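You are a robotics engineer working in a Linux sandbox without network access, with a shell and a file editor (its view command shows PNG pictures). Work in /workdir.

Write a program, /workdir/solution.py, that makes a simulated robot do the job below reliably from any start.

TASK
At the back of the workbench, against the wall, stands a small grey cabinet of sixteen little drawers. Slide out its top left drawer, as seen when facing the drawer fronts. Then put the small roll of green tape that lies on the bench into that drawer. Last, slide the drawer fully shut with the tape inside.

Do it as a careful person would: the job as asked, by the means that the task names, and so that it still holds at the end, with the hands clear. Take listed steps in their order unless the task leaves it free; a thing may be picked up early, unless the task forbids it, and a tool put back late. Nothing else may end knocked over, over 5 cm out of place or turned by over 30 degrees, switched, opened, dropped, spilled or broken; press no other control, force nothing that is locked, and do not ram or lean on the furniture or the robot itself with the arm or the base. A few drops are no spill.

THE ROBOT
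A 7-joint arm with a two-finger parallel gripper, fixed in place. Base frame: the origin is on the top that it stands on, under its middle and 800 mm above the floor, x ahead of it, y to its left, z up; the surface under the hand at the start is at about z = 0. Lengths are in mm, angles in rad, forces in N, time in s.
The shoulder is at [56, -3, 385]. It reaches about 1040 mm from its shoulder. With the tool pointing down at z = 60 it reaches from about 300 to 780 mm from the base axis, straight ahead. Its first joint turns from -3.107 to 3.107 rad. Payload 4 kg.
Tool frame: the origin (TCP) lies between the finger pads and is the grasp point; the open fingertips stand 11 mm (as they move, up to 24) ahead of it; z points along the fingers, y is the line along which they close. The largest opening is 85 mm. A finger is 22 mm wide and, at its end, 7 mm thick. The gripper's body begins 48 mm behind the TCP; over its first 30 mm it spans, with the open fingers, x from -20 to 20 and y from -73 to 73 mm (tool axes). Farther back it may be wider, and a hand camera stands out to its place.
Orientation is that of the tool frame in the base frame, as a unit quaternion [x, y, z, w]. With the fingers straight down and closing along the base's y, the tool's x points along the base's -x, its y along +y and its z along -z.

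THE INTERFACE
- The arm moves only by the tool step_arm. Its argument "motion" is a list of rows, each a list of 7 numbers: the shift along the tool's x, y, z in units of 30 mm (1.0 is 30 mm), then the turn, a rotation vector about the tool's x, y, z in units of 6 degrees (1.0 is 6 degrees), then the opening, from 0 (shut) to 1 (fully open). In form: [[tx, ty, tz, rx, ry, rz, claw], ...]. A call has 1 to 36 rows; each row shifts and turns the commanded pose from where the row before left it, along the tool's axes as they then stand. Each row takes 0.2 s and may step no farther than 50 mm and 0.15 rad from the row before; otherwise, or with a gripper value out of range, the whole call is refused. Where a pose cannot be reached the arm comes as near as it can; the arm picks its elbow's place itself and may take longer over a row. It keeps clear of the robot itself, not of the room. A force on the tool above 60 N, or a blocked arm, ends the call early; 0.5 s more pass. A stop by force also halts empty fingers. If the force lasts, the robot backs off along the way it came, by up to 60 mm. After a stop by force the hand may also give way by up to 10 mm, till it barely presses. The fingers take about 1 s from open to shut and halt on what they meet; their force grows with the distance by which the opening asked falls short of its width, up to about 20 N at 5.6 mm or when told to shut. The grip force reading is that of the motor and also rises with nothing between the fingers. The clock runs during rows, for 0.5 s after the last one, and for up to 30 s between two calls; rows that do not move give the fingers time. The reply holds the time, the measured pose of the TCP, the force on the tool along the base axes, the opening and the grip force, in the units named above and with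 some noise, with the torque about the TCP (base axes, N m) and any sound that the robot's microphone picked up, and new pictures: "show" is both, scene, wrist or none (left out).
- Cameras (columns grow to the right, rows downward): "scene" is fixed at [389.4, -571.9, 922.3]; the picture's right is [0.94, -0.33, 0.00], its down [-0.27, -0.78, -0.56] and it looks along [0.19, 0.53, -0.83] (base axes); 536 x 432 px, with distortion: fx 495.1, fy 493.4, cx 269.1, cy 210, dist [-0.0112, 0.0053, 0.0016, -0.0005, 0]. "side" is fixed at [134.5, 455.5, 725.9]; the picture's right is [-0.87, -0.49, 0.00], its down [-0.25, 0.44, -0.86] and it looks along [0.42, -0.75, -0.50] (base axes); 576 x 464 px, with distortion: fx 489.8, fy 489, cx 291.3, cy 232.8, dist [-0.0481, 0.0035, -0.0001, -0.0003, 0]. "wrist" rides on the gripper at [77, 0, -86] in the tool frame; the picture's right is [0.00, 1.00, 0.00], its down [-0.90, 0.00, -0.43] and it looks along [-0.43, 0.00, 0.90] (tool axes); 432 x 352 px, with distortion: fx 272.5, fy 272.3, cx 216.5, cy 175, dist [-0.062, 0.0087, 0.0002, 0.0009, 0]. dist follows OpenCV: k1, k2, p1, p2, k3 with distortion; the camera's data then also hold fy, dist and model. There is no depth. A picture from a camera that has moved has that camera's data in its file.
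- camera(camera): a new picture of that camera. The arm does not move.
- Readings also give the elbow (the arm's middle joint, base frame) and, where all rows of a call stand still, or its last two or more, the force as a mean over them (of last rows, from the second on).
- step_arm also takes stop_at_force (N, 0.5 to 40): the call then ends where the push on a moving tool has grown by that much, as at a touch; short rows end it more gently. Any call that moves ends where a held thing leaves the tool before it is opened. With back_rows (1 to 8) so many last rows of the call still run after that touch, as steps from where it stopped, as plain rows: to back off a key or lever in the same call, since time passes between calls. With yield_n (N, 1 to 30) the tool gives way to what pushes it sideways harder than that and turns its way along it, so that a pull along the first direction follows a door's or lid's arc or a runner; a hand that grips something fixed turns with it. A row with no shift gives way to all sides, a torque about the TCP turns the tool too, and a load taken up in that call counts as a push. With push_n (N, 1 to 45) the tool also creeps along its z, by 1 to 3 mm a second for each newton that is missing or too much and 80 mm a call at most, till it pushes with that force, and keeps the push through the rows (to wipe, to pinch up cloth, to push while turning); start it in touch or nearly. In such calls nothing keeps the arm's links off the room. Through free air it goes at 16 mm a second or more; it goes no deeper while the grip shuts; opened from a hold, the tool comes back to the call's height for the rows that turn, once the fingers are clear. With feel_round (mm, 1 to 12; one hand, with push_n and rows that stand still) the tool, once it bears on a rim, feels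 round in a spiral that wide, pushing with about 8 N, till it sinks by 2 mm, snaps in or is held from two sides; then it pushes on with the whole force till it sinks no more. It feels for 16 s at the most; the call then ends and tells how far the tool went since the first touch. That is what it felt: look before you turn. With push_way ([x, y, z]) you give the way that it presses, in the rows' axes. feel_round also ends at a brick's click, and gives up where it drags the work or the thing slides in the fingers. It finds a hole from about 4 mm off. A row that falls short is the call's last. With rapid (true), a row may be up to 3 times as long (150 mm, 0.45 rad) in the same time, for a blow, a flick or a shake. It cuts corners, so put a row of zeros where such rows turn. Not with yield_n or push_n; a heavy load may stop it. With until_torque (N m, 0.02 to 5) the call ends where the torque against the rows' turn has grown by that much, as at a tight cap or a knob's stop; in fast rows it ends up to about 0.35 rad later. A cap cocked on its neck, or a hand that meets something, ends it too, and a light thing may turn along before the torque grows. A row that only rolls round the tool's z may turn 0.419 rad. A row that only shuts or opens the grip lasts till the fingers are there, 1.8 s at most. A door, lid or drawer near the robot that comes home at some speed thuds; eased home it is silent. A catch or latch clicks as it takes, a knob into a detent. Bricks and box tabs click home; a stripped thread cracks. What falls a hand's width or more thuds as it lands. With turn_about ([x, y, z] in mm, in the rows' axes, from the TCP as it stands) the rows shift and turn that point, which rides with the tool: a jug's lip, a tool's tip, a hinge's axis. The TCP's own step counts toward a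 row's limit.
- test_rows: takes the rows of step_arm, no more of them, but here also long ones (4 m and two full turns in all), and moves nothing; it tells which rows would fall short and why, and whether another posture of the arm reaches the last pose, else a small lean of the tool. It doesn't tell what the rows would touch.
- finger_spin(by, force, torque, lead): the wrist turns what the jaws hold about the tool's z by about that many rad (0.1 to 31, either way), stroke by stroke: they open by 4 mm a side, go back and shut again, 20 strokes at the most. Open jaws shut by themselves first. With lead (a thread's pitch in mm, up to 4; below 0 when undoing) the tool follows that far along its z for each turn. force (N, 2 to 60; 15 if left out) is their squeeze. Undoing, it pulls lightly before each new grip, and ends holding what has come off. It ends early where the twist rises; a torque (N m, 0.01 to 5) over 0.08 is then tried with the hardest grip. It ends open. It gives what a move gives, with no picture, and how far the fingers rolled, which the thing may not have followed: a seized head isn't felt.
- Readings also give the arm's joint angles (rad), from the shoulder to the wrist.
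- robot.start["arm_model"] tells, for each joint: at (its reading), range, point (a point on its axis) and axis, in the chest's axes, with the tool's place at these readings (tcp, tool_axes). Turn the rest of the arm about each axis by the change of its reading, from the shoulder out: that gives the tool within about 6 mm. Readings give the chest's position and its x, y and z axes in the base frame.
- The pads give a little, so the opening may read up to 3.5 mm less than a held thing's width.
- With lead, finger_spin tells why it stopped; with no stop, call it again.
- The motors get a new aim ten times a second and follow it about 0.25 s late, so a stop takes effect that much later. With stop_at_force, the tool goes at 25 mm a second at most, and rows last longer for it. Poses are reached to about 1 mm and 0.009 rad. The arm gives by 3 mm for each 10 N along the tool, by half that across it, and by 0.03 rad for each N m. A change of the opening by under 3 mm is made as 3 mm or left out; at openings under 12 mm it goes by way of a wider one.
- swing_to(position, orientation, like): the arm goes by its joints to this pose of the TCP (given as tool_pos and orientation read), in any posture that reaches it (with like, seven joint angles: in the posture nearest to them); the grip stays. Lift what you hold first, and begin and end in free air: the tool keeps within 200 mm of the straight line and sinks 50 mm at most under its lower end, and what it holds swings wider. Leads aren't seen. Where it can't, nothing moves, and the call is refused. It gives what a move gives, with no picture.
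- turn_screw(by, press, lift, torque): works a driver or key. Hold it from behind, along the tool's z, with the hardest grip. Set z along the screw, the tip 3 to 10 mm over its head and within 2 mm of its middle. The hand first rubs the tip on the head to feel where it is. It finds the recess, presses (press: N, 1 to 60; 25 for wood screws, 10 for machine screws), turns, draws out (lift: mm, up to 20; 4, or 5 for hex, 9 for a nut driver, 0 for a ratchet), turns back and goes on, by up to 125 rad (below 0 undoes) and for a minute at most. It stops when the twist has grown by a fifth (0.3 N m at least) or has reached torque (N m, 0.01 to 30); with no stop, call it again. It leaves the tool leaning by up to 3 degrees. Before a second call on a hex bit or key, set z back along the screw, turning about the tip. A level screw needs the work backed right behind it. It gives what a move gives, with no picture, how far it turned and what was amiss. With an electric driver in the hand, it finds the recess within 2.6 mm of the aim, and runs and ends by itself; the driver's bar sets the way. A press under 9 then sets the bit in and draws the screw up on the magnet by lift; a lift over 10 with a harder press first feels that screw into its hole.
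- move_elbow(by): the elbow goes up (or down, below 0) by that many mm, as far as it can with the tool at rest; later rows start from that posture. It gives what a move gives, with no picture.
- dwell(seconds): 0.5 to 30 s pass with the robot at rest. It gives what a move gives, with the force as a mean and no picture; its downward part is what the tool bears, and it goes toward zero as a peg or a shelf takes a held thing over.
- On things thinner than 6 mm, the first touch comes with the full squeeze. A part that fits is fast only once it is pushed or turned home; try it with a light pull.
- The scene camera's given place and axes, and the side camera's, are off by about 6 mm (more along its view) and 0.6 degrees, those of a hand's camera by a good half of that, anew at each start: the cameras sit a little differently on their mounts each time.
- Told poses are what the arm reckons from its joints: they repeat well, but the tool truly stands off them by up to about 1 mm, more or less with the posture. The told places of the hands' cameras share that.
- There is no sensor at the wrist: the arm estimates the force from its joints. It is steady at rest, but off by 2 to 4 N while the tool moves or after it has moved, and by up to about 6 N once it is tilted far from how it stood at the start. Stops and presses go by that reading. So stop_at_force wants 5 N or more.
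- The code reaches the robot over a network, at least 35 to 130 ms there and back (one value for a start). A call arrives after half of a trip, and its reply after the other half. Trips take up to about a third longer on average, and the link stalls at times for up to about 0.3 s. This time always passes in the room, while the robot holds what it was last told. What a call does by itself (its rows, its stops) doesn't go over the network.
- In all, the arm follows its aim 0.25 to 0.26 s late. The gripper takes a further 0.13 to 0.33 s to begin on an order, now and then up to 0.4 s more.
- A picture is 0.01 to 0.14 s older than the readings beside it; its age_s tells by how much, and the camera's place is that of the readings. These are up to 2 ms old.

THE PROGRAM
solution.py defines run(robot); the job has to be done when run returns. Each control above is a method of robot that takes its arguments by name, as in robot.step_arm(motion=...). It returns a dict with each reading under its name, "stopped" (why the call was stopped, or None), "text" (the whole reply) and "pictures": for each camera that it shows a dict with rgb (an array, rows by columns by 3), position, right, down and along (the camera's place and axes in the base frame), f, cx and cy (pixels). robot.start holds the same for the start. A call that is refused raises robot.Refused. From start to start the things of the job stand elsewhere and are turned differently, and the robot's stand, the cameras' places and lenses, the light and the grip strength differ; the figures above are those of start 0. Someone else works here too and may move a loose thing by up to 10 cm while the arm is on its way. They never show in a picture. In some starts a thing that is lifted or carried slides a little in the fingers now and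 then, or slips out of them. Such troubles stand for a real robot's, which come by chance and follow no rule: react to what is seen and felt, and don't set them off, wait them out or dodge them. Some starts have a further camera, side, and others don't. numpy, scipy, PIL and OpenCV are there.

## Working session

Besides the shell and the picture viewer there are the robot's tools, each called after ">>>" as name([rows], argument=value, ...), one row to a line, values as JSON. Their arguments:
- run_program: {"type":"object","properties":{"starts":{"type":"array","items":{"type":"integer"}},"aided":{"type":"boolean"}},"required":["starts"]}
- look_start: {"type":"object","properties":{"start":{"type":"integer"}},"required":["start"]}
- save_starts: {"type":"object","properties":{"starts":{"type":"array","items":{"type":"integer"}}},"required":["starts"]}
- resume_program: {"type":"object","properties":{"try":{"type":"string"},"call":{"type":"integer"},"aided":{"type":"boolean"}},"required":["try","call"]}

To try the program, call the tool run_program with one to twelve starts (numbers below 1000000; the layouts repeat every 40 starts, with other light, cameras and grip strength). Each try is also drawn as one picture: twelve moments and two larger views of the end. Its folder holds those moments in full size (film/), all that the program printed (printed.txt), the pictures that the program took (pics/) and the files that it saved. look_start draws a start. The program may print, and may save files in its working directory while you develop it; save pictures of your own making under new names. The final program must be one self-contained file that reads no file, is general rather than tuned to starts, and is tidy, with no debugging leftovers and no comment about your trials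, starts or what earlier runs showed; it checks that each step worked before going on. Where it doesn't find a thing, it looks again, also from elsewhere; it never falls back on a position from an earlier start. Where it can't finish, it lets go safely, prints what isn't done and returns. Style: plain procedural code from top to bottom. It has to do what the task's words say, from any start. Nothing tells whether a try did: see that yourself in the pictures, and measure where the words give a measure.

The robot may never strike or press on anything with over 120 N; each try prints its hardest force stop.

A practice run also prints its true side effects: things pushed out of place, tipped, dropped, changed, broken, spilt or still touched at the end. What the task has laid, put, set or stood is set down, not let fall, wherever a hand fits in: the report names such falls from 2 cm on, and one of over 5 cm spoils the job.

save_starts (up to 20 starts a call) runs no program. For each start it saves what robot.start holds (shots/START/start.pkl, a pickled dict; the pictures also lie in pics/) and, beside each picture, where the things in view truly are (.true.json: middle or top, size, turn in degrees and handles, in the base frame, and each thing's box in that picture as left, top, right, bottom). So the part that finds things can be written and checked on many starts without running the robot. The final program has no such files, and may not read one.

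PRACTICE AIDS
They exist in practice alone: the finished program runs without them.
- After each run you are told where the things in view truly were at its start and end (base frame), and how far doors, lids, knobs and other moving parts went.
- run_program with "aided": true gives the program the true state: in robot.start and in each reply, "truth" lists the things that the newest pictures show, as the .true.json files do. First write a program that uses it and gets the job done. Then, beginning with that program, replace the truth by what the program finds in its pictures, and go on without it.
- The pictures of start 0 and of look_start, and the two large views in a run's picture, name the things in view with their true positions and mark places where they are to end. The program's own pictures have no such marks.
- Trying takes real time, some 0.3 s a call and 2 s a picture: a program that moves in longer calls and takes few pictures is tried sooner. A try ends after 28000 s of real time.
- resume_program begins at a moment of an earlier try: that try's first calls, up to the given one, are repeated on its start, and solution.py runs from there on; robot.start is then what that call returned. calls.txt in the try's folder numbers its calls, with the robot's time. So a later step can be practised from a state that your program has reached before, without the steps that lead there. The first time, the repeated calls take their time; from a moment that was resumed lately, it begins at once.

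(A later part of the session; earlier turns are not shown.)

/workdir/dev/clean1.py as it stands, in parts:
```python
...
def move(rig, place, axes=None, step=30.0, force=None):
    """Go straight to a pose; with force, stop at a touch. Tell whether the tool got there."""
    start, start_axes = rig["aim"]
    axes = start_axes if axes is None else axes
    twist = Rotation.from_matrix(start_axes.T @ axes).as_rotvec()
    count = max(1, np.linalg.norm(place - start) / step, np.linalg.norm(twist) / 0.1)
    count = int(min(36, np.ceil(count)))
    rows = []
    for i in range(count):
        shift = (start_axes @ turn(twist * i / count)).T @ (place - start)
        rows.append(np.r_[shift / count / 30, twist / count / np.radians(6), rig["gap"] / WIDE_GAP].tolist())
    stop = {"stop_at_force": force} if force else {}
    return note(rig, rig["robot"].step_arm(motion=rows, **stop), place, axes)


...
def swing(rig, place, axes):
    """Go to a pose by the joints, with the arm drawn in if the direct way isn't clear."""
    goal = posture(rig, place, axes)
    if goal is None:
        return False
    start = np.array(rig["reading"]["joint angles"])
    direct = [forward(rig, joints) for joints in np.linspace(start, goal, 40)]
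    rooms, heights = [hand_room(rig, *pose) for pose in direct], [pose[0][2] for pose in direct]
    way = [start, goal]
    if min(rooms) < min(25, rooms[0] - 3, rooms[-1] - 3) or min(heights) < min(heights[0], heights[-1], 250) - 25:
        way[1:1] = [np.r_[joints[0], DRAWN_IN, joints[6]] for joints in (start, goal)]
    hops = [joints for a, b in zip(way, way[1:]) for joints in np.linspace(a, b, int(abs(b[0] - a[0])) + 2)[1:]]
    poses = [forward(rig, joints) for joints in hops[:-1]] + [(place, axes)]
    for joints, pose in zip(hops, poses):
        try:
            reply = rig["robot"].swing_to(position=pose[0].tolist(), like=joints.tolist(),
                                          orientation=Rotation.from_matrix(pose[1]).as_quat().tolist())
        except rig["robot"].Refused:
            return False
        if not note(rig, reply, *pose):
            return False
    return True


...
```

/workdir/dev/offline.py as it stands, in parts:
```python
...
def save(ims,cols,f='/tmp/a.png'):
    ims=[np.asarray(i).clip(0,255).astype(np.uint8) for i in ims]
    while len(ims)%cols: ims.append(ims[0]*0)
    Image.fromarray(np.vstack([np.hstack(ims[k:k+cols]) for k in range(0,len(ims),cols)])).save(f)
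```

>>> run_program(starts=[20,21,22,23,24,25,26,27,28,29])

```text
start 20: the program ran to its end; ended at 113 s after 52 calls; force stops 0; side effects: none; picture: runs/018_start20/film.png
truly, at the start (base frame, mm): top left small parts cabinet drawer middle [514.0, -625.0, 248.0], slid to 0.0 (shut 0.0, open 125.0); insulating tape middle [73.0, -237.0, 10.0], turned 24.0 degrees; top left small parts cabinet drawer inside top [516.0, -625.0, 231.0], turned -90.0 degrees; M8 nut middle [396.0, -265.0, 59.0], turned -4.0 degrees; M8 nut middle [414.0, -215.0, 59.0], turned 5.0 degrees; M8 nut middle [319.0, -177.0, 57.0], turned 4.0 degrees; M8 nut middle [510.0, -207.0, 59.0], turned 5.0 degrees; M8 nut middle [540.0, -275.0, 59.0], turned -4.0 degrees; two-nut short strap middle [462.0, -211.0, 32.0], turned 5.0 degrees; two-nut long strap middle [468.0, -270.0, 32.0], turned -4.0 degrees; bare short strap middle [462.0, -330.0, 32.0], turned 3.0 degrees; M8 nut middle [287.0, -150.0, 26.0], turned 4.0 degrees; bare long strap middle [468.0, -150.0, 32.0], turned 0.0 degrees; short strap of the bolted bracket middle [241.0, -181.0, 26.0], turned 4.0 degrees; M8 nut middle [176.0, -187.0, 57.0], turned 4.0 degrees; bolted bracket middle [249.0, -176.0, 32.0], turned 4.0 degrees
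truly, at the end (base frame, mm): top left small parts cabinet drawer middle [514.0, -625.0, 248.0], slid to -0.0 (shut 0.0, open 125.0); insulating tape middle [525.0, -624.0, 240.0], turned -80.0 degrees; paint brush middle [270.0, -610.0, 8.0], turned 2.0 degrees; wire brush middle [290.0, -530.0, 20.0], turned -3.0 degrees; tin of touch-up primer middle [260.0, -710.0, 14.0], turned 0.0 degrees; second left small parts cabinet drawer middle [514.0, -625.0, 175.0], slid to 0.0 (shut 0.0, open 125.0); top second small parts cabinet drawer middle [514.0, -722.0, 248.0], slid to 0.0 (shut 0.0, open 125.0); second second small parts cabinet drawer middle [514.0, -722.0, 175.0], slid to 0.0 (shut 0.0, open 125.0); 13 mm spanner middle [230.0, -450.0, 4.0], turned 4.0 degrees; third left small parts cabinet drawer middle [514.0, -625.0, 102.0], slid to 0.0 (shut 0.0, open 125.0); third second small parts cabinet drawer middle [514.0, -722.0, 102.0], slid to 0.0 (shut 0.0, open 125.0); top third small parts cabinet drawer middle [514.0, -819.0, 248.0], slid to 0.0 (shut 0.0, open 125.0); second third small parts cabinet drawer middle [514.0, -819.0, 175.0], slid to 0.0 (shut 0.0, open 125.0); cotton rag middle [252.0, -856.0, 1.0], its own corners [[146.0, -975.0, 1.0], [345.0, -981.0, 1.0], [352.0, -743.0, 1.0], [155.0, -737.0, 2.0]], 100% lying open; bottom left small parts cabinet drawer middle [514.0, -625.0, 29.0], slid to 0.0 (shut 0.0, open 125.0); scuffed angle middle [249.0, -345.0, 25.0], turned 3.0 degrees
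truly, parts that move: top left small parts cabinet drawer slides from 0 (shut) to 125 (open) mm: 0 at the start, 0 to 124.8 on the way, -0 at the end; top second small parts cabinet drawer slides from 0 (shut) to 125 (open) mm: 0 at the start, 0 to 0 on the way, 0 at the end; second left small parts cabinet drawer slides from 0 (shut) to 125 (open) mm: 0 at the start, 0 to 0 on the way, 0 at the end; second second small parts cabinet drawer slides from 0 (shut) to 125 (open) mm: 0 at the start, 0 to 0 on the way, 0 at the end; top third small parts cabinet drawer slides from 0 (shut) to 125 (open) mm: 0 at the start, 0 to 0 on the way, 0 at the end; third left small parts cabinet drawer slides from 0 (shut) to 125 (open) mm: 0 at the start, 0 to 0 on the way, 0 at the end; second third small parts cabinet drawer slides from 0 (shut) to 125 (open) mm: 0 at the start, 0 to 0 on the way, 0 at the end; third second small parts cabinet drawer slides from 0 (shut) to 125 (open) mm: 0 at the start, 0 to 0 on the way, 0 at the end
Done: the tape lies in the top left drawer, and the drawer is shut.

start 21: the program ran to its end; ended at 125 s after 50 calls; force stops 0; side effects: none; picture: runs/018_start21/film.png
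truly, at the start (base frame, mm): top left small parts cabinet drawer middle [78.0, 805.0, 248.0], slid to 0.0 (shut 0.0, open 125.0); insulating tape middle [161.0, 240.0, 10.0], turned 165.0 degrees; top left small parts cabinet drawer inside top [77.0, 806.0, 231.0], turned 45.0 degrees; 13 mm spanner middle [155.0, 481.0, 4.0], turned 139.0 degrees; scuffed angle middle [68.0, 420.0, 25.0], turned 138.0 degrees
truly, at the end (base frame, mm): top left small parts cabinet drawer middle [78.0, 805.0, 248.0], slid to -0.0 (shut 0.0, open 125.0); insulating tape middle [69.0, 812.0, 240.0], turned 7.0 degrees; top left small parts cabinet drawer inside top [77.0, 806.0, 231.0], turned 45.0 degrees; paint brush middle [240.0, 622.0, 8.0], turned 137.0 degrees; wire brush middle [170.0, 580.0, 20.0], turned 132.0 degrees; tin of touch-up primer middle [318.0, 686.0, 14.0], turned 135.0 degrees; second left small parts cabinet drawer middle [78.0, 805.0, 175.0], slid to 0.0 (shut 0.0, open 125.0); top second small parts cabinet drawer middle [147.0, 874.0, 248.0], slid to 0.0 (shut 0.0, open 125.0); second second small parts cabinet drawer middle [147.0, 874.0, 175.0], slid to 0.0 (shut 0.0, open 125.0); 13 mm spanner middle [155.0, 481.0, 4.0], turned 139.0 degrees; third left small parts cabinet drawer middle [78.0, 805.0, 102.0], slid to 0.0 (shut 0.0, open 125.0); third second small parts cabinet drawer middle [147.0, 874.0, 102.0], slid to 0.0 (shut 0.0, open 125.0); top third small parts cabinet drawer middle [215.0, 942.0, 248.0], slid to 0.0 (shut 0.0, open 125.0); second third small parts cabinet drawer middle [215.0, 942.0, 175.0], slid to 0.0 (shut 0.0, open 125.0); cotton rag middle [427.0, 783.0, 1.0], its own corners [[586.0, 793.0, 1.0], [450.0, 938.0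, 1.0], [277.0, 774.0, 1.0], [411.0, 631.0, 2.0]], 100% lying open; bottom left small parts cabinet drawer middle [78.0, 805.0, 29.0], slid to 0.0 (shut 0.0, open 125.0)
truly, parts that move: top left small parts cabinet drawer slides from 0 (shut) to 125 (open) mm: 0 at the start, 0 to 124.8 on the way, -0 at the end; top second small parts cabinet drawer slides from 0 (shut) to 125 (open) mm: 0 at the start, 0 to 0 on the way, 0 at the end; second left small parts cabinet drawer slides from 0 (shut) to 125 (open) mm: 0 at the start, 0 to 0 on the way, 0 at the end; second second small parts cabinet drawer slides from 0 (shut) to 125 (open) mm: 0 at the start, 0 to 0 on the way, 0 at the end; top third small parts cabinet drawer slides from 0 (shut) to 125 (open) mm: 0 at the start, 0 to 0 on the way, 0 at the end; third left small parts cabinet drawer slides from 0 (shut) to 125 (open) mm: 0 at the start, 0 to 0 on the way, 0 at the end; second third small parts cabinet drawer slides from 0 (shut) to 125 (open) mm: 0 at the start, 0 to 0 on the way, 0 at the end; third second small parts cabinet drawer slides from 0 (shut) to 125 (open) mm: 0 at the start, 0 to 0 on the way, 0 at the end
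Done: the tape lies in the top left drawer, and the drawer is shut.

start 22: the program ran to its end; ended at 123 s after 51 calls; force stops 0; side effects: none; picture: runs/018_start22/film.png
truly, at the start (base frame, mm): top left small parts cabinet drawer middle [149.0, 876.0, 248.0], slid to 0.0 (shut 0.0, open 125.0); insulating tape middle [250.0, 239.0, 10.0], turned -69.0 degrees; top left small parts cabinet drawer inside top [148.0, 877.0, 231.0], turned 45.0 degrees; M8 nut middle [79.0, 327.0, 57.0], turned 139.0 degrees
truly, at the end (base frame, mm): top left small parts cabinet drawer middle [149.0, 876.0, 248.0], slid to -0.0 (shut 0.0, open 125.0); insulating tape middle [142.0, 877.0, 240.0], turned -171.0 degrees; top left small parts cabinet drawer inside top [148.0, 877.0, 231.0], turned 45.0 degrees; paint brush middle [311.0, 693.0, 8.0], turned 137.0 degrees; wire brush middle [240.0, 651.0, 20.0], turned 132.0 degrees; tin of touch-up primer middle [389.0, 757.0, 14.0], turned 135.0 degrees; second left small parts cabinet drawer middle [149.0, 876.0, 175.0], slid to 0.0 (shut 0.0, open 125.0); top second small parts cabinet drawer middle [218.0, 944.0, 248.0], slid to 0.0 (shut 0.0, open 125.0); second second small parts cabinet drawer middle [218.0, 944.0, 175.0], slid to 0.0 (shut 0.0, open 125.0); third left small parts cabinet drawer middle [149.0, 876.0, 102.0], slid to 0.0 (shut 0.0, open 125.0); 13 mm spanner middle [226.0, 551.0, 4.0], turned 139.0 degrees; third second small parts cabinet drawer middle [218.0, 944.0, 102.0], slid to 0.0 (shut 0.0, open 125.0); top third small parts cabinet drawer middle [286.0, 1013.0, 248.0], slid to 0.0 (shut 0.0, open 125.0); second third small parts cabinet drawer middle [286.0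, 1013.0, 175.0], slid to 0.0 (shut 0.0, open 125.0); cotton rag middle [498.0, 854.0, 1.0], its own corners [[657.0, 864.0, 1.0], [520.0, 1009.0, 1.0], [348.0, 845.0, 1.0], [482.0, 701.0, 2.0]], 100% lying open; bottom left small parts cabinet drawer middle [149.0, 876.0, 29.0], slid to 0.0 (shut 0.0, open 125.0)
truly, parts that move: top left small parts cabinet drawer slides from 0 (shut) to 125 (open) mm: 0 at the start, 0 to 124.8 on the way, -0 at the end; top second small parts cabinet drawer slides from 0 (shut) to 125 (open) mm: 0 at the start, 0 to 0 on the way, 0 at the end; second left small parts cabinet drawer slides from 0 (shut) to 125 (open) mm: 0 at the start, 0 to 0 on the way, 0 at the end; second second small parts cabinet drawer slides from 0 (shut) to 125 (open) mm: 0 at the start, 0 to 0 on the way, 0 at the end; top third small parts cabinet drawer slides from 0 (shut) to 125 (open) mm: 0 at the start, 0 to 0 on the way, 0 at the end; third left small parts cabinet drawer slides from 0 (shut) to 125 (open) mm: 0 at the start, 0 to 0 on the way, 0 at the end; second third small parts cabinet drawer slides from 0 (shut) to 125 (open) mm: 0 at the start, 0 to 0 on the way, 0 at the end; third second small parts cabinet drawer slides from 0 (shut) to 125 (open) mm: 0 at the start, 0 to 0 on the way, 0 at the end
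Done: the tape lies in the top left drawer, and the drawer is shut.

start 23: the program ran to its end; ended at 115 s after 55 calls; force stops 0; side effects: none; picture: runs/018_start23/film.png
truly, at the start (base frame, mm): top left small parts cabinet drawer middle [514.0, -475.0, 248.0], slid to 0.0 (shut 0.0, open 125.0); insulating tape middle [23.0, -293.0, 10.0], turned 11.0 degrees
truly, at the end (base frame, mm): top left small parts cabinet drawer middle [514.0, -475.0, 248.0], slid to -0.0 (shut 0.0, open 125.0); insulating tape middle [524.0, -473.0, 240.0], turned -75.0 degrees; top left small parts cabinet drawer inside top [515.0, -475.0, 231.0], turned -90.0 degrees; paint brush middle [270.0, -460.0, 8.0], turned 2.0 degrees; wire brush middle [290.0, -380.0, 20.0], turned -3.0 degrees; tin of touch-up primer middle [260.0, -560.0, 14.0], turned 0.0 degrees; second left small parts cabinet drawer middle [514.0, -475.0, 175.0], slid to 0.0 (shut 0.0, open 125.0); top second small parts cabinet drawer middle [514.0, -572.0, 248.0], slid to 0.0 (shut 0.0, open 125.0); second second small parts cabinet drawer middle [514.0, -572.0, 175.0], slid to 0.0 (shut 0.0, open 125.0); 13 mm spanner middle [230.0, -300.0, 4.0], turned 4.0 degrees; third left small parts cabinet drawer middle [514.0, -475.0, 102.0], slid to 0.0 (shut 0.0, open 125.0); third second small parts cabinet drawer middle [514.0, -572.0, 102.0], slid to 0.0 (shut 0.0, open 125.0); top third small parts cabinet drawer middle [514.0, -669.0, 248.0], slid to 0.0 (shut 0.0, open 125.0); second third small parts cabinet drawer middle [514.0, -669.0, 175.0], slid to 0.0 (shut 0.0, open 125.0); cotton rag middle [252.0, -706.0, 1.0], its own corners [[146.0, -825.0, 1.0], [345.0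, -831.0, 1.0], [352.0, -593.0, 1.0], [155.0, -587.0, 2.0]], 100% lying open; bottom left small parts cabinet drawer middle [514.0, -475.0, 29.0], slid to 0.0 (shut 0.0, open 125.0)
truly, parts that move: top left small parts cabinet drawer slides from 0 (shut) to 125 (open) mm: 0 at the start, 0 to 124.8 on the way, -0 at the end; top second small parts cabinet drawer slides from 0 (shut) to 125 (open) mm: 0 at the start, 0 to 0 on the way, 0 at the end; second left small parts cabinet drawer slides from 0 (shut) to 125 (open) mm: 0 at the start, 0 to 0 on the way, 0 at the end; second second small parts cabinet drawer slides from 0 (shut) to 125 (open) mm: 0 at the start, 0 to 0 on the way, 0 at the end; top third small parts cabinet drawer slides from 0 (shut) to 125 (open) mm: 0 at the start, 0 to 0 on the way, 0 at the end; third left small parts cabinet drawer slides from 0 (shut) to 125 (open) mm: 0 at the start, 0 to 0 on the way, 0 at the end; second third small parts cabinet drawer slides from 0 (shut) to 125 (open) mm: 0 at the start, 0 to 0 on the way, 0 at the end; third second small parts cabinet drawer slides from 0 (shut) to 125 (open) mm: 0 at the start, 0 to 0 on the way, 0 at the end
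Done: the tape lies in the top left drawer, and the drawer is shut.

start 24: the program ran to its end; ended at 118 s after 50 calls; force stops 0; side effects: none; picture: runs/018_start24/film.png
truly, at the start (base frame, mm): top left small parts cabinet drawer middle [805.0, -78.0, 248.0], slid to 0.0 (shut 0.0, open 125.0); insulating tape middle [250.0, -310.0, 10.0], turned -147.0 degrees; top left small parts cabinet drawer inside top [806.0, -77.0, 231.0], turned -45.0 degrees
truly, at the end (base frame, mm): top left small parts cabinet drawer middle [805.0, -78.0, 248.0], slid to -0.0 (shut 0.0, open 125.0); insulating tape middle [812.0, -70.0, 240.0], turned 135.0 degrees; top left small parts cabinet drawer inside top [806.0, -77.0, 231.0], turned -45.0 degrees; paint brush middle [622.0, -241.0, 8.0], turned 47.0 degrees; wire brush middle [580.0, -170.0, 20.0], turned 42.0 degrees; tin of touch-up primer middle [686.0, -318.0, 14.0], turned 45.0 degrees; second left small parts cabinet drawer middle [805.0, -78.0, 175.0], slid to 0.0 (shut 0.0, open 125.0); top second small parts cabinet drawer middle [874.0, -147.0, 248.0], slid to 0.0 (shut 0.0, open 125.0); second second small parts cabinet drawer middle [874.0, -147.0, 175.0], slid to 0.0 (shut 0.0, open 125.0); 13 mm spanner middle [481.0, -155.0, 4.0], turned 49.0 degrees; third left small parts cabinet drawer middle [805.0, -78.0, 102.0], slid to 0.0 (shut 0.0, open 125.0); third second small parts cabinet drawer middle [874.0, -147.0, 102.0], slid to 0.0 (shut 0.0, open 125.0); top third small parts cabinet drawer middle [942.0, -216.0, 248.0], slid to 0.0 (shut 0.0, open 125.0); second third small parts cabinet drawer middle [942.0, -216.0, 175.0], slid to 0.0 (shut 0.0, open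 125.0); cotton rag middle [783.0, -427.0, 1.0], its own corners [[793.0, -586.0, 1.0], [938.0, -450.0, 1.0], [774.0, -277.0, 1.0], [630.0, -411.0, 2.0]], 100% lying open; bottom left small parts cabinet drawer middle [805.0, -78.0, 29.0], slid to 0.0 (shut 0.0, open 125.0)
truly, parts that move: top left small parts cabinet drawer slides from 0 (shut) to 125 (open) mm: 0 at the start, 0 to 124.8 on the way, -0 at the end; top second small parts cabinet drawer slides from 0 (shut) to 125 (open) mm: 0 at the start, 0 to 0 on the way, 0 at the end; second left small parts cabinet drawer slides from 0 (shut) to 125 (open) mm: 0 at the start, 0 to 0 on the way, 0 at the end; second second small parts cabinet drawer slides from 0 (shut) to 125 (open) mm: 0 at the start, 0 to 0 on the way, 0 at the end; top third small parts cabinet drawer slides from 0 (shut) to 125 (open) mm: 0 at the start, 0 to 0 on the way, 0 at the end; third left small parts cabinet drawer slides from 0 (shut) to 125 (open) mm: 0 at the start, 0 to 0 on the way, 0 at the end; second third small parts cabinet drawer slides from 0 (shut) to 125 (open) mm: 0 at the start, 0 to 0 on the way, 0 at the end; third second small parts cabinet drawer slides from 0 (shut) to 125 (open) mm: 0 at the start, 0 to 0 on the way, 0 at the end
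Done: the tape lies in the top left drawer, and the drawer is shut.

start 25: the program ran to its end; ended at 129 s after 60 calls; force stops 0; side effects: none; picture: runs/018_start25/film.png
truly, at the start (base frame, mm): top left small parts cabinet drawer middle [474.0, 514.0, 248.0], slid to 0.0 (shut 0.0, open 125.0); insulating tape middle [350.0, -70.0, 10.0], turned 84.0 degrees; top left small parts cabinet drawer inside top [474.0, 515.0, 231.0], turned 0.0 degrees; short strap of the bolted bracket middle [31.0, 241.0, 26.0], turned 94.0 degrees
truly, at the end (base frame, mm): top left small parts cabinet drawer middle [474.0, 514.0, 248.0], slid to -0.0 (shut 0.0, open 125.0); insulating tape middle [474.0, 526.0, 240.0], turned -23.0 degrees; top left small parts cabinet drawer inside top [474.0, 515.0, 231.0], turned 0.0 degrees; paint brush middle [460.0, 270.0, 8.0], turned 92.0 degrees; wire brush middle [380.0, 290.0, 20.0], turned 87.0 degrees; tin of touch-up primer middle [560.0, 260.0, 14.0], turned 90.0 degrees; second left small parts cabinet drawer middle [474.0, 514.0, 175.0], slid to 0.0 (shut 0.0, open 125.0); top second small parts cabinet drawer middle [571.0, 514.0, 248.0], slid to 0.0 (shut 0.0, open 125.0); second second small parts cabinet drawer middle [571.0, 514.0, 175.0], slid to 0.0 (shut 0.0, open 125.0); 13 mm spanner middle [300.0, 230.0, 4.0], turned 94.0 degrees; third left small parts cabinet drawer middle [474.0, 514.0, 102.0], slid to 0.0 (shut 0.0, open 125.0); third second small parts cabinet drawer middle [571.0, 514.0, 102.0], slid to 0.0 (shut 0.0, open 125.0); top third small parts cabinet drawer middle [668.0, 514.0, 248.0], slid to 0.0 (shut 0.0, open 125.0); second third small parts cabinet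 drawer middle [668.0, 514.0, 175.0], slid to 0.0 (shut 0.0, open 125.0); cotton rag middle [706.0, 252.0, 1.0], its own corners [[825.0, 146.0, 1.0], [831.0, 345.0, 1.0], [593.0, 352.0, 1.0], [587.0, 155.0, 2.0]], 100% lying open; bottom left small parts cabinet drawer middle [474.0, 514.0, 29.0], slid to 0.0 (shut 0.0, open 125.0)
truly, parts that move: top left small parts cabinet drawer slides from 0 (shut) to 125 (open) mm: 0 at the start, 0 to 124.8 on the way, -0 at the end; top second small parts cabinet drawer slides from 0 (shut) to 125 (open) mm: 0 at the start, 0 to 0 on the way, 0 at the end; second left small parts cabinet drawer slides from 0 (shut) to 125 (open) mm: 0 at the start, 0 to 0 on the way, 0 at the end; second second small parts cabinet drawer slides from 0 (shut) to 125 (open) mm: 0 at the start, 0 to 0 on the way, 0 at the end; top third small parts cabinet drawer slides from 0 (shut) to 125 (open) mm: 0 at the start, 0 to 0 on the way, 0 at the end; second third small parts cabinet drawer slides from 0 (shut) to 125 (open) mm: 0 at the start, 0 to 0 on the way, 0 at the end; third left small parts cabinet drawer slides from 0 (shut) to 125 (open) mm: 0 at the start, 0 to 0 on the way, 0 at the end; third second small parts cabinet drawer slides from 0 (shut) to 125 (open) mm: 0 at the start, 0 to 0 on the way, 0 at the end
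Done: the tape lies in the top left drawer, and the drawer is shut.

start 26: the program ran to its end; ended at 120 s after 56 calls; force stops 0; side effects: none; picture: runs/018_start26/film.png
truly, at the start (base frame, mm): top left small parts cabinet drawer middle [78.0, 805.0, 248.0], slid to 0.0 (shut 0.0, open 125.0); insulating tape middle [302.0, 244.0, 10.0], turned -49.0 degrees
truly, at the end (base frame, mm): top left small parts cabinet drawer middle [78.0, 805.0, 248.0], slid to -0.0 (shut 0.0, open 125.0); insulating tape middle [67.0, 813.0, 240.0], turned -129.0 degrees; top left small parts cabinet drawer inside top [77.0, 806.0, 231.0], turned 45.0 degrees; paint brush middle [240.0, 622.0, 8.0], turned 137.0 degrees; wire brush middle [170.0, 580.0, 20.0], turned 132.0 degrees; tin of touch-up primer middle [318.0, 686.0, 14.0], turned 135.0 degrees; second left small parts cabinet drawer middle [78.0, 805.0, 175.0], slid to 0.0 (shut 0.0, open 125.0); top second small parts cabinet drawer middle [147.0, 874.0, 248.0], slid to 0.0 (shut 0.0, open 125.0); second second small parts cabinet drawer middle [147.0, 874.0, 175.0], slid to 0.0 (shut 0.0, open 125.0); 13 mm spanner middle [155.0, 481.0, 4.0], turned 139.0 degrees; third left small parts cabinet drawer middle [78.0, 805.0, 102.0], slid to 0.0 (shut 0.0, open 125.0); third second small parts cabinet drawer middle [147.0, 874.0, 102.0], slid to 0.0 (shut 0.0, open 125.0); top third small parts cabinet drawer middle [215.0, 942.0, 248.0], slid to 0.0 (shut 0.0, open 125.0); second third small parts cabinet drawer middle [215.0, 942.0, 175.0], slid to 0.0 (shut 0.0, open 125.0); cotton rag middle [427.0, 783.0, 1.0], its own corners [[586.0, 793.0, 1.0], [450.0, 938.0, 1.0],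 [277.0, 774.0, 1.0], [411.0, 631.0, 2.0]], 100% lying open; bottom left small parts cabinet drawer middle [78.0, 805.0, 29.0], slid to 0.0 (shut 0.0, open 125.0)
truly, parts that move: top left small parts cabinet drawer slides from 0 (shut) to 125 (open) mm: 0 at the start, 0 to 124.8 on the way, -0 at the end; top second small parts cabinet drawer slides from 0 (shut) to 125 (open) mm: 0 at the start, 0 to 0 on the way, 0 at the end; second left small parts cabinet drawer slides from 0 (shut) to 125 (open) mm: 0 at the start, 0 to 0 on the way, 0 at the end; second second small parts cabinet drawer slides from 0 (shut) to 125 (open) mm: 0 at the start, 0 to 0 on the way, 0 at the end; top third small parts cabinet drawer slides from 0 (shut) to 125 (open) mm: 0 at the start, 0 to 0 on the way, 0 at the end; second third small parts cabinet drawer slides from 0 (shut) to 125 (open) mm: 0 at the start, 0 to 0 on the way, 0 at the end; third left small parts cabinet drawer slides from 0 (shut) to 125 (open) mm: 0 at the start, 0 to 0 on the way, 0 at the end; third second small parts cabinet drawer slides from 0 (shut) to 125 (open) mm: 0 at the start, 0 to 0 on the way, 0 at the end
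Done: the tape lies in the top left drawer, and the drawer is shut.

start 27: the program ran to its end; ended at 109 s after 49 calls; force stops 0; side effects: none; picture: runs/018_start27/film.png
truly, at the start (base frame, mm): top left small parts cabinet drawer middle [770.0, -43.0, 248.0], slid to 0.0 (shut 0.0, open 125.0); insulating tape middle [353.0, -237.0, 10.0], turned -24.0 degrees; top left small parts cabinet drawer inside top [771.0, -42.0, 231.0], turned -45.0 degrees
truly, at the end (base frame, mm): top left small parts cabinet drawer middle [770.0, -43.0, 248.0], slid to -0.0 (shut 0.0, open 125.0); insulating tape middle [775.0, -35.0, 240.0], turned -120.0 degrees; top left small parts cabinet drawer inside top [771.0, -42.0, 231.0], turned -45.0 degrees; paint brush middle [587.0, -205.0, 8.0], turned 47.0 degrees; wire brush middle [544.0, -134.0, 20.0], turned 42.0 degrees; tin of touch-up primer middle [651.0, -283.0, 14.0], turned 45.0 degrees; second left small parts cabinet drawer middle [770.0, -43.0, 175.0], slid to 0.0 (shut 0.0, open 125.0); top second small parts cabinet drawer middle [838.0, -111.0, 248.0], slid to 0.0 (shut 0.0, open 125.0); second second small parts cabinet drawer middle [838.0, -111.0, 175.0], slid to 0.0 (shut 0.0, open 125.0); 13 mm spanner middle [445.0, -120.0, 4.0], turned 49.0 degrees; third left small parts cabinet drawer middle [770.0, -43.0, 102.0], slid to 0.0 (shut 0.0, open 125.0); third second small parts cabinet drawer middle [838.0, -111.0, 102.0], slid to 0.0 (shut 0.0, open 125.0); top third small parts cabinet drawer middle [907.0, -180.0, 248.0], slid to 0.0 (shut 0.0, open 125.0); second third small parts cabinet drawer middle [907.0, -180.0, 175.0], slid to 0.0 (shut 0.0, open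 125.0); cotton rag middle [748.0, -392.0, 1.0], its own corners [[758.0, -551.0, 1.0], [903.0, -414.0, 1.0], [739.0, -242.0, 1.0], [595.0, -376.0, 2.0]], 100% lying open; bottom left small parts cabinet drawer middle [770.0, -43.0, 29.0], slid to 0.0 (shut 0.0, open 125.0)
truly, parts that move: top left small parts cabinet drawer slides from 0 (shut) to 125 (open) mm: 0 at the start, 0 to 124.8 on the way, -0 at the end; top second small parts cabinet drawer slides from 0 (shut) to 125 (open) mm: 0 at the start, 0 to 0 on the way, 0 at the end; second left small parts cabinet drawer slides from 0 (shut) to 125 (open) mm: 0 at the start, 0 to 0 on the way, 0 at the end; second second small parts cabinet drawer slides from 0 (shut) to 125 (open) mm: 0 at the start, 0 to 0 on the way, 0 at the end; top third small parts cabinet drawer slides from 0 (shut) to 125 (open) mm: 0 at the start, 0 to 0 on the way, 0 at the end; third left small parts cabinet drawer slides from 0 (shut) to 125 (open) mm: 0 at the start, 0 to 0 on the way, 0 at the end; second third small parts cabinet drawer slides from 0 (shut) to 125 (open) mm: 0 at the start, 0 to 0 on the way, 0 at the end; third second small parts cabinet drawer slides from 0 (shut) to 125 (open) mm: 0 at the start, 0 to 0 on the way, 0 at the end
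Done: the tape lies in the top left drawer, and the drawer is shut.

start 28: the program ran to its end; ended at 194 s after 110 calls; force stops 0; side effects: none; picture: runs/018_start28/film.png
truly, at the start (base frame, mm): top left small parts cabinet drawer middle [770.0, -43.0, 248.0], slid to 0.0 (shut 0.0, open 125.0); insulating tape middle [288.0, -372.0, 10.0], turned -51.0 degrees; top left small parts cabinet drawer inside top [771.0, -42.0, 231.0], turned -45.0 degrees; M8 nut middle [316.0, 136.0, 57.0], turned 49.0 degrees; M8 nut middle [432.0, 128.0, 59.0], turned 41.0 degrees; M8 nut middle [410.0, 176.0, 59.0], turned 50.0 degrees
truly, at the end (base frame, mm): top left small parts cabinet drawer middle [770.0, -43.0, 248.0], slid to -0.0 (shut 0.0, open 125.0); insulating tape middle [773.0, -36.0, 240.0], turned 179.0 degrees; top left small parts cabinet drawer inside top [771.0, -42.0, 231.0], turned -45.0 degrees; paint brush middle [587.0, -205.0, 8.0], turned 47.0 degrees; wire brush middle [544.0, -134.0, 20.0], turned 42.0 degrees; tin of touch-up primer middle [650.0, -283.0, 14.0], turned 45.0 degrees; second left small parts cabinet drawer middle [770.0, -43.0, 175.0], slid to 0.0 (shut 0.0, open 125.0); top second small parts cabinet drawer middle [838.0, -112.0, 248.0], slid to 0.0 (shut 0.0, open 125.0); second second small parts cabinet drawer middle [838.0, -112.0, 175.0], slid to 0.0 (shut 0.0, open 125.0); 13 mm spanner middle [445.0, -120.0, 4.0], turned 49.0 degrees; third left small parts cabinet drawer middle [770.0, -43.0, 102.0], slid to 0.0 (shut 0.0, open 125.0); third second small parts cabinet drawer middle [838.0, -112.0, 102.0], slid to 0.0 (shut 0.0, open 125.0); top third small parts cabinet drawer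 middle [907.0, -180.0, 248.0], slid to 0.0 (shut 0.0, open 125.0); second third small parts cabinet drawer middle [907.0, -180.0, 175.0], slid to 0.0 (shut 0.0, open 125.0); cotton rag middle [748.0, -392.0, 1.0], its own corners [[757.0, -551.0, 1.0], [902.0, -415.0, 1.0], [739.0, -242.0, 1.0], [595.0, -376.0, 2.0]], 100% lying open; bottom left small parts cabinet drawer middle [770.0, -43.0, 29.0], slid to 0.0 (shut 0.0, open 125.0)
truly, parts that move: top left small parts cabinet drawer slides from 0 (shut) to 125 (open) mm: 0 at the start, 0 to 124.8 on the way, -0 at the end; top second small parts cabinet drawer slides from 0 (shut) to 125 (open) mm: 0 at the start, 0 to 0 on the way, 0 at the end; second left small parts cabinet drawer slides from 0 (shut) to 125 (open) mm: 0 at the start, 0 to 0 on the way, 0 at the end; second second small parts cabinet drawer slides from 0 (shut) to 125 (open) mm: 0 at the start, 0 to 0 on the way, 0 at the end; top third small parts cabinet drawer slides from 0 (shut) to 125 (open) mm: 0 at the start, 0 to 0 on the way, 0 at the end; second third small parts cabinet drawer slides from 0 (shut) to 125 (open) mm: 0 at the start, 0 to 0 on the way, 0 at the end; third left small parts cabinet drawer slides from 0 (shut) to 125 (open) mm: 0 at the start, 0 to 0 on the way, 0 at the end; third second small parts cabinet drawer slides from 0 (shut) to 125 (open) mm: 0 at the start, 0 to 0 on the way, 0 at the end
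Done: the tape lies in the top left drawer, and the drawer is shut.

start 29: the program ran to its end; ended at 165 s after 74 calls; force stops 0; side effects: none; picture: runs/018_start29/film.png
truly, at the start (base frame, mm): top left small parts cabinet drawer middle [770.0, -43.0, 248.0], slid to 0.0 (shut 0.0, open 125.0); insulating tape middle [171.0, -301.0, 10.0], turned -133.0 degrees; top left small parts cabinet drawer inside top [771.0, -42.0, 231.0], turned -45.0 degrees; M8 nut middle [432.0, 128.0, 59.0], turned 41.0 degrees; M8 nut middle [316.0, 136.0, 57.0], turned 49.0 degrees; M8 nut middle [221.0, 27.0, 57.0], turned 49.0 degrees; M8 nut middle [410.0, 176.0, 59.0], turned 50.0 degrees
truly, at the end (base frame, mm): top left small parts cabinet drawer middle [770.0, -43.0, 248.0], slid to -0.0 (shut 0.0, open 125.0); insulating tape middle [777.0, -32.0, 240.0], turned 24.0 degrees; top left small parts cabinet drawer inside top [771.0, -42.0, 231.0], turned -45.0 degrees; paint brush middle [587.0, -205.0, 8.0], turned 47.0 degrees; wire brush middle [544.0, -134.0, 20.0], turned 42.0 degrees; tin of touch-up primer middle [650.0, -283.0, 14.0], turned 45.0 degrees; second left small parts cabinet drawer middle [770.0, -43.0, 175.0], slid to 0.0 (shut 0.0, open 125.0); top second small parts cabinet drawer middle [838.0, -112.0, 248.0], slid to 0.0 (shut 0.0, open 125.0); second second small parts cabinet drawer middle [838.0, -112.0, 175.0], slid to 0.0 (shut 0.0, open 125.0); 13 mm spanner middle [445.0, -120.0, 4.0], turned 49.0 degrees; third left small parts cabinet drawer middle [770.0, -43.0, 102.0], slid to 0.0 (shut 0.0, open 125.0); third second small parts cabinet drawer middle [838.0, -112.0, 102.0], slid to 0.0 (shut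 0.0, open 125.0); top third small parts cabinet drawer middle [907.0, -180.0, 248.0], slid to 0.0 (shut 0.0, open 125.0); second third small parts cabinet drawer middle [907.0, -180.0, 175.0], slid to 0.0 (shut 0.0, open 125.0); cotton rag middle [748.0, -392.0, 1.0], its own corners [[757.0, -551.0, 1.0], [902.0, -415.0, 1.0], [739.0, -242.0, 1.0], [595.0, -376.0, 2.0]], 100% lying open; bottom left small parts cabinet drawer middle [770.0, -43.0, 29.0], slid to 0.0 (shut 0.0, open 125.0)
truly, parts that move: top left small parts cabinet drawer slides from 0 (shut) to 125 (open) mm: 0 at the start, 0 to 124.8 on the way, -0 at the end; top second small parts cabinet drawer slides from 0 (shut) to 125 (open) mm: 0 at the start, 0 to 0 on the way, 0 at the end; second left small parts cabinet drawer slides from 0 (shut) to 125 (open) mm: 0 at the start, 0 to 0 on the way, 0 at the end; second second small parts cabinet drawer slides from 0 (shut) to 125 (open) mm: 0 at the start, 0 to 0 on the way, 0 at the end; top third small parts cabinet drawer slides from 0 (shut) to 125 (open) mm: 0 at the start, 0 to 0 on the way, 0 at the end; second third small parts cabinet drawer slides from 0 (shut) to 125 (open) mm: 0 at the start, 0 to 0 on the way, 0 at the end; third left small parts cabinet drawer slides from 0 (shut) to 125 (open) mm: 0 at the start, 0 to 0 on the way, 0 at the end; third second small parts cabinet drawer slides from 0 (shut) to 125 (open) mm: 0 at the start, 0 to 0 on the way, 0 at the end
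Done: the tape lies in the top left drawer, and the drawer is shut.
```

```bash
cd /workdir && for s in 28 29; do echo == $s; tail -n +19 runs/018_start$s/calls.txt | sed 's/ s / /; s/step_arm/st/; s/swing_to/SW/; s/camera/CAM/' | tr '\n' ';'; echo; ls runs/018_start$s/pics | grep png | tr '\n' ' '; echo; done; for s in 20 21 22 23 24 25 26 27; do echo $s $(grep -c camera runs/018_start$s/calls.txt); done; cat runs/018_start28/pics/$(ls runs/018_start28/pics | grep json | tail -1) | head -c 600
```

```text
== 28
19 49.7 st;20 50.9 st;21 52.7 st;22 52.8 CAM;23 57.7 SW;24 57.8 CAM;25 59.7 st;26 59.8 CAM;27 60.7 st;28 62.5 st;29 63.7 st;30 64.5 st;31 66.4 st;32 68.8 st;33 69.0 CAM;34 70.2 SW;35 70.4 CAM;36 72.4 st;37 72.5 CAM;38 73.4 st;39 75.3 st;40 76.7 st;41 77.6 st;42 79.7 st;43 81.9 st;44 82.1 CAM;45 83.3 SW;46 83.4 CAM;47 85.3 st;48 85.5 CAM;49 86.3 st;50 88.2 st;51 89.6 st;52 90.4 st;53 92.6 st;54 92.7 CAM;55 96.7 SW;56 98.7 st;57 98.8 CAM;58 101.1 SW;59 101.2 CAM;60 103.1 st;61 103.2 CAM;62 104.1 st;63 106.0 st;64 107.4 st;65 108.2 st;66 110.3 st;67 112.3 st;68 112.5 CAM;69 113.7 SW;70 113.8 CAM;71 115.6 st;72 115.7 CAM;73 116.6 st;74 118.4 st;75 119.8 st;76 120.6 st;77 122.7 st;78 122.8 CAM;79 127.0 SW;80 129.1 st;81 129.2 CAM;82 131.7 SW;83 131.8 CAM;84 133.7 st;85 133.8 CAM;86 134.7 st;87 136.5 st;88 137.9 st;89 138.7 st;90 140.7 st;91 140.9 CAM;92 148.4 SW;93 150.2 st;94 150.3 CAM;95 152.6 st;96 156.2 st;97 158.3 st;98 159.8 st;99 162.2 st;100 164.0 st;101 165.0 st;102 165.1 CAM;103 167.0 st;104 169.6 SW;105 174.4 SW;106 179.2 SW;107 181.0 st;108 188.0 st;109 191.4 st;110 193.8 st;
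000_scene.png 000_side.png 000_wrist.png 008_wrist.png 011_wrist.png 014_wrist.png 029_scene.png 031_wrist.png 034_wrist.png 042_scene.png 044_wrist.png 046_wrist.png 055_scene.png 057_wrist.png 059_wrist.png 066_wrist.png 070_scene.png 072_wrist.png 074_wrist.png 083_scene.png 085_wrist.png 087_wrist.png 094_wrist.png 098_scene.png 100_wrist.png 102_wrist.png 109_wrist.png 113_wrist.png 122_wrist.png 
== 29
19 42.1 CAM;20 47.0 SW;21 47.0 CAM;22 49.1 st;23 49.2 CAM;24 50.5 st;25 50.6 CAM;26 51.6 st;27 51.7 CAM;28 52.5 st;29 54.3 st;30 55.6 st;31 56.4 st;32 58.8 st;33 60.8 st;34 60.9 CAM;35 62.5 SW;36 62.6 CAM;37 75.3 SW;38 75.5 CAM;39 78.2 st;40 84.2 st;41 85.8 st;42 88.5 st;43 89.5 st;44 91.9 st;45 93.9 st;46 94.0 CAM;47 105.9 SW;48 106.0 CAM;49 108.4 st;50 108.4 CAM;51 109.3 st;52 111.1 st;53 112.4 st;54 113.2 st;55 115.4 st;56 115.4 CAM;57 122.7 SW;58 124.5 st;59 124.5 CAM;60 128.1 st;61 130.3 st;62 131.5 st;63 133.9 st;64 135.7 st;65 136.5 st;66 136.6 CAM;67 138.2 st;68 140.8 SW;69 145.6 SW;70 150.4 SW;71 152.2 st;72 159.2 st;73 162.7 st;74 165.2 st;
000_scene.png 000_side.png 000_wrist.png 004_wrist.png 006_wrist.png 010_wrist.png 025_scene.png 027_wrist.png 030_wrist.png 032_wrist.png 034_wrist.png 043_scene.png 045_wrist.png 048_wrist.png 058_scene.png 061_wrist.png 063_wrist.png 070_wrist.png 074_wrist.png 082_wrist.png 
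20 10
21 9
22 11
23 11
24 9
25 13
26 13
27 9
{"position": [724.4, -194.2, 428.9], "right": [-0.711, -0.7032, -0.0031], "down": [-0.6354, 0.6406, 0.4313], "along": [-0.3013, 0.3086, -0.9022], "f": 272.5, "cx": 216.5, "cy": 175.0, "fy": 272.3, "dist": [-0.062, 0.0087, 0.0002, 0.0009, 0], "model": "radial", "age_s": 0.055}
```

View /workdir/runs/018_start28/film.png

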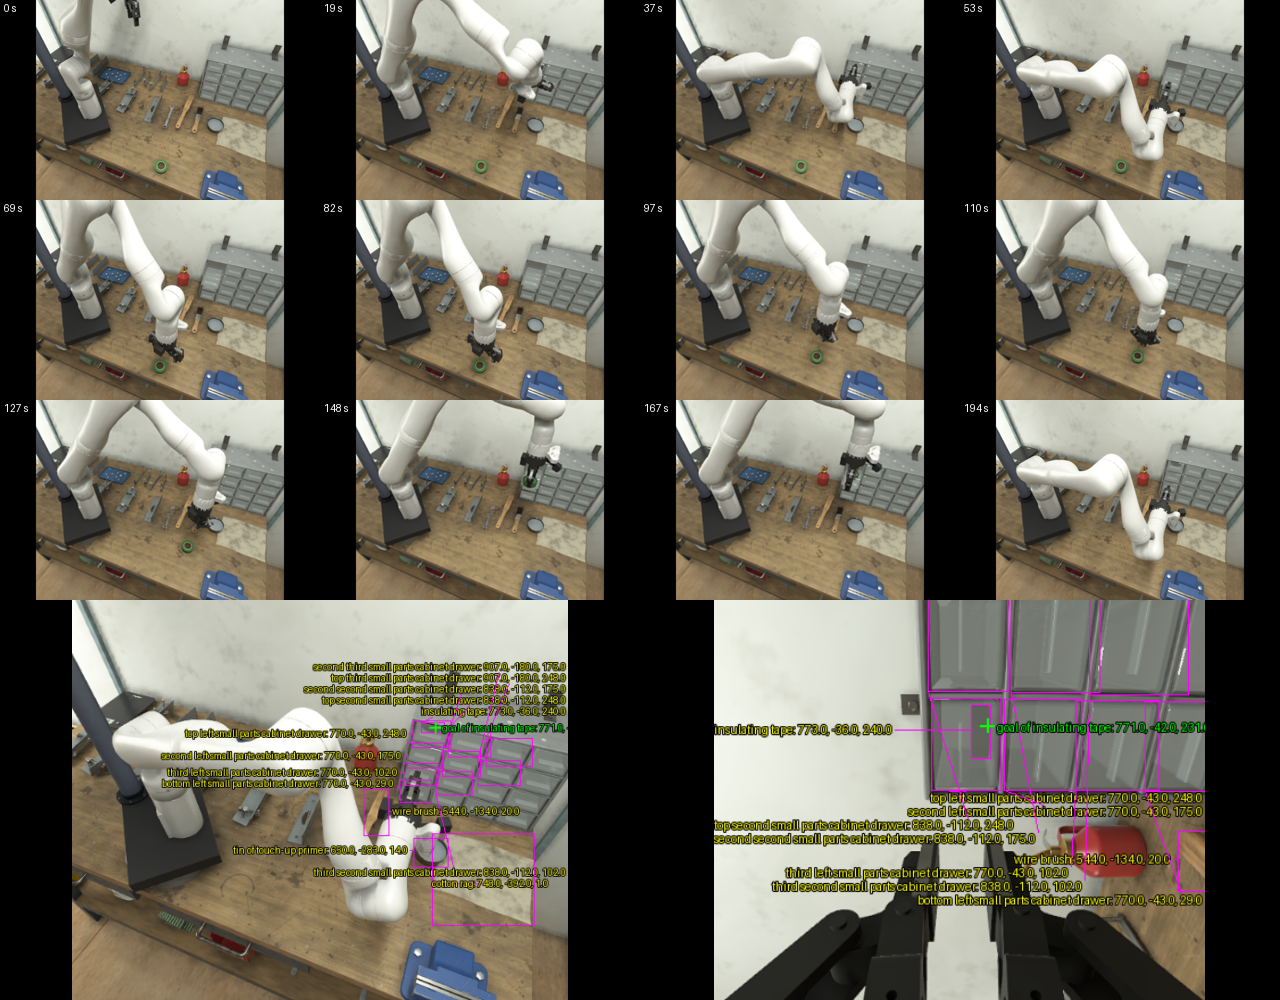

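```bash
cd /workdir && cat > /tmp/v.py <<'E'
exec(open('/workdir/dev/offline.py').read())
L=[(28,'066'),(28,'094'),(28,'109'),(28,'113'),(29,'045'),(29,'061')]
save([np.array(Image.open(f'runs/018_start{s}/pics/{k}_wrist.png').convert('RGB')) for s,k in L],3)
E
python /tmp/v.py; for s in 22 23 25 26; do echo == $s; sed 's/ [0-9.]* s / /; s/step_arm/st/; s/swing_to/SW/; s/camera/CAM/' runs/018_start$s/calls.txt | cut -d' ' -f2 | tr '\n' ' '; echo; done
```

```text
== 22
st SW CAM SW CAM SW CAM st st st st st st st st st st st CAM CAM CAM SW SW SW CAM st CAM st st st st st CAM SW st CAM st st st st st st CAM st SW SW SW st st st st 
== 23
st SW SW CAM SW CAM SW CAM st st st st st st st st st st st CAM SW SW SW CAM st CAM st CAM st CAM st st st st st CAM SW st CAM st st st st st st st CAM st SW SW SW st st st st 
== 25
st SW CAM SW CAM SW CAM st st st st st st st st st st st CAM SW CAM st CAM st st st st st CAM SW st CAM SW CAM st CAM st st st st st CAM SW st CAM st st st st st st CAM st SW SW SW st st st st 
== 26
st SW SW CAM SW CAM SW CAM st st st st st st st st st st st CAM CAM CAM SW SW SW CAM st CAM st CAM st CAM st st st st st CAM SW st CAM st st st st st st CAM st SW SW SW st st st st 
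```

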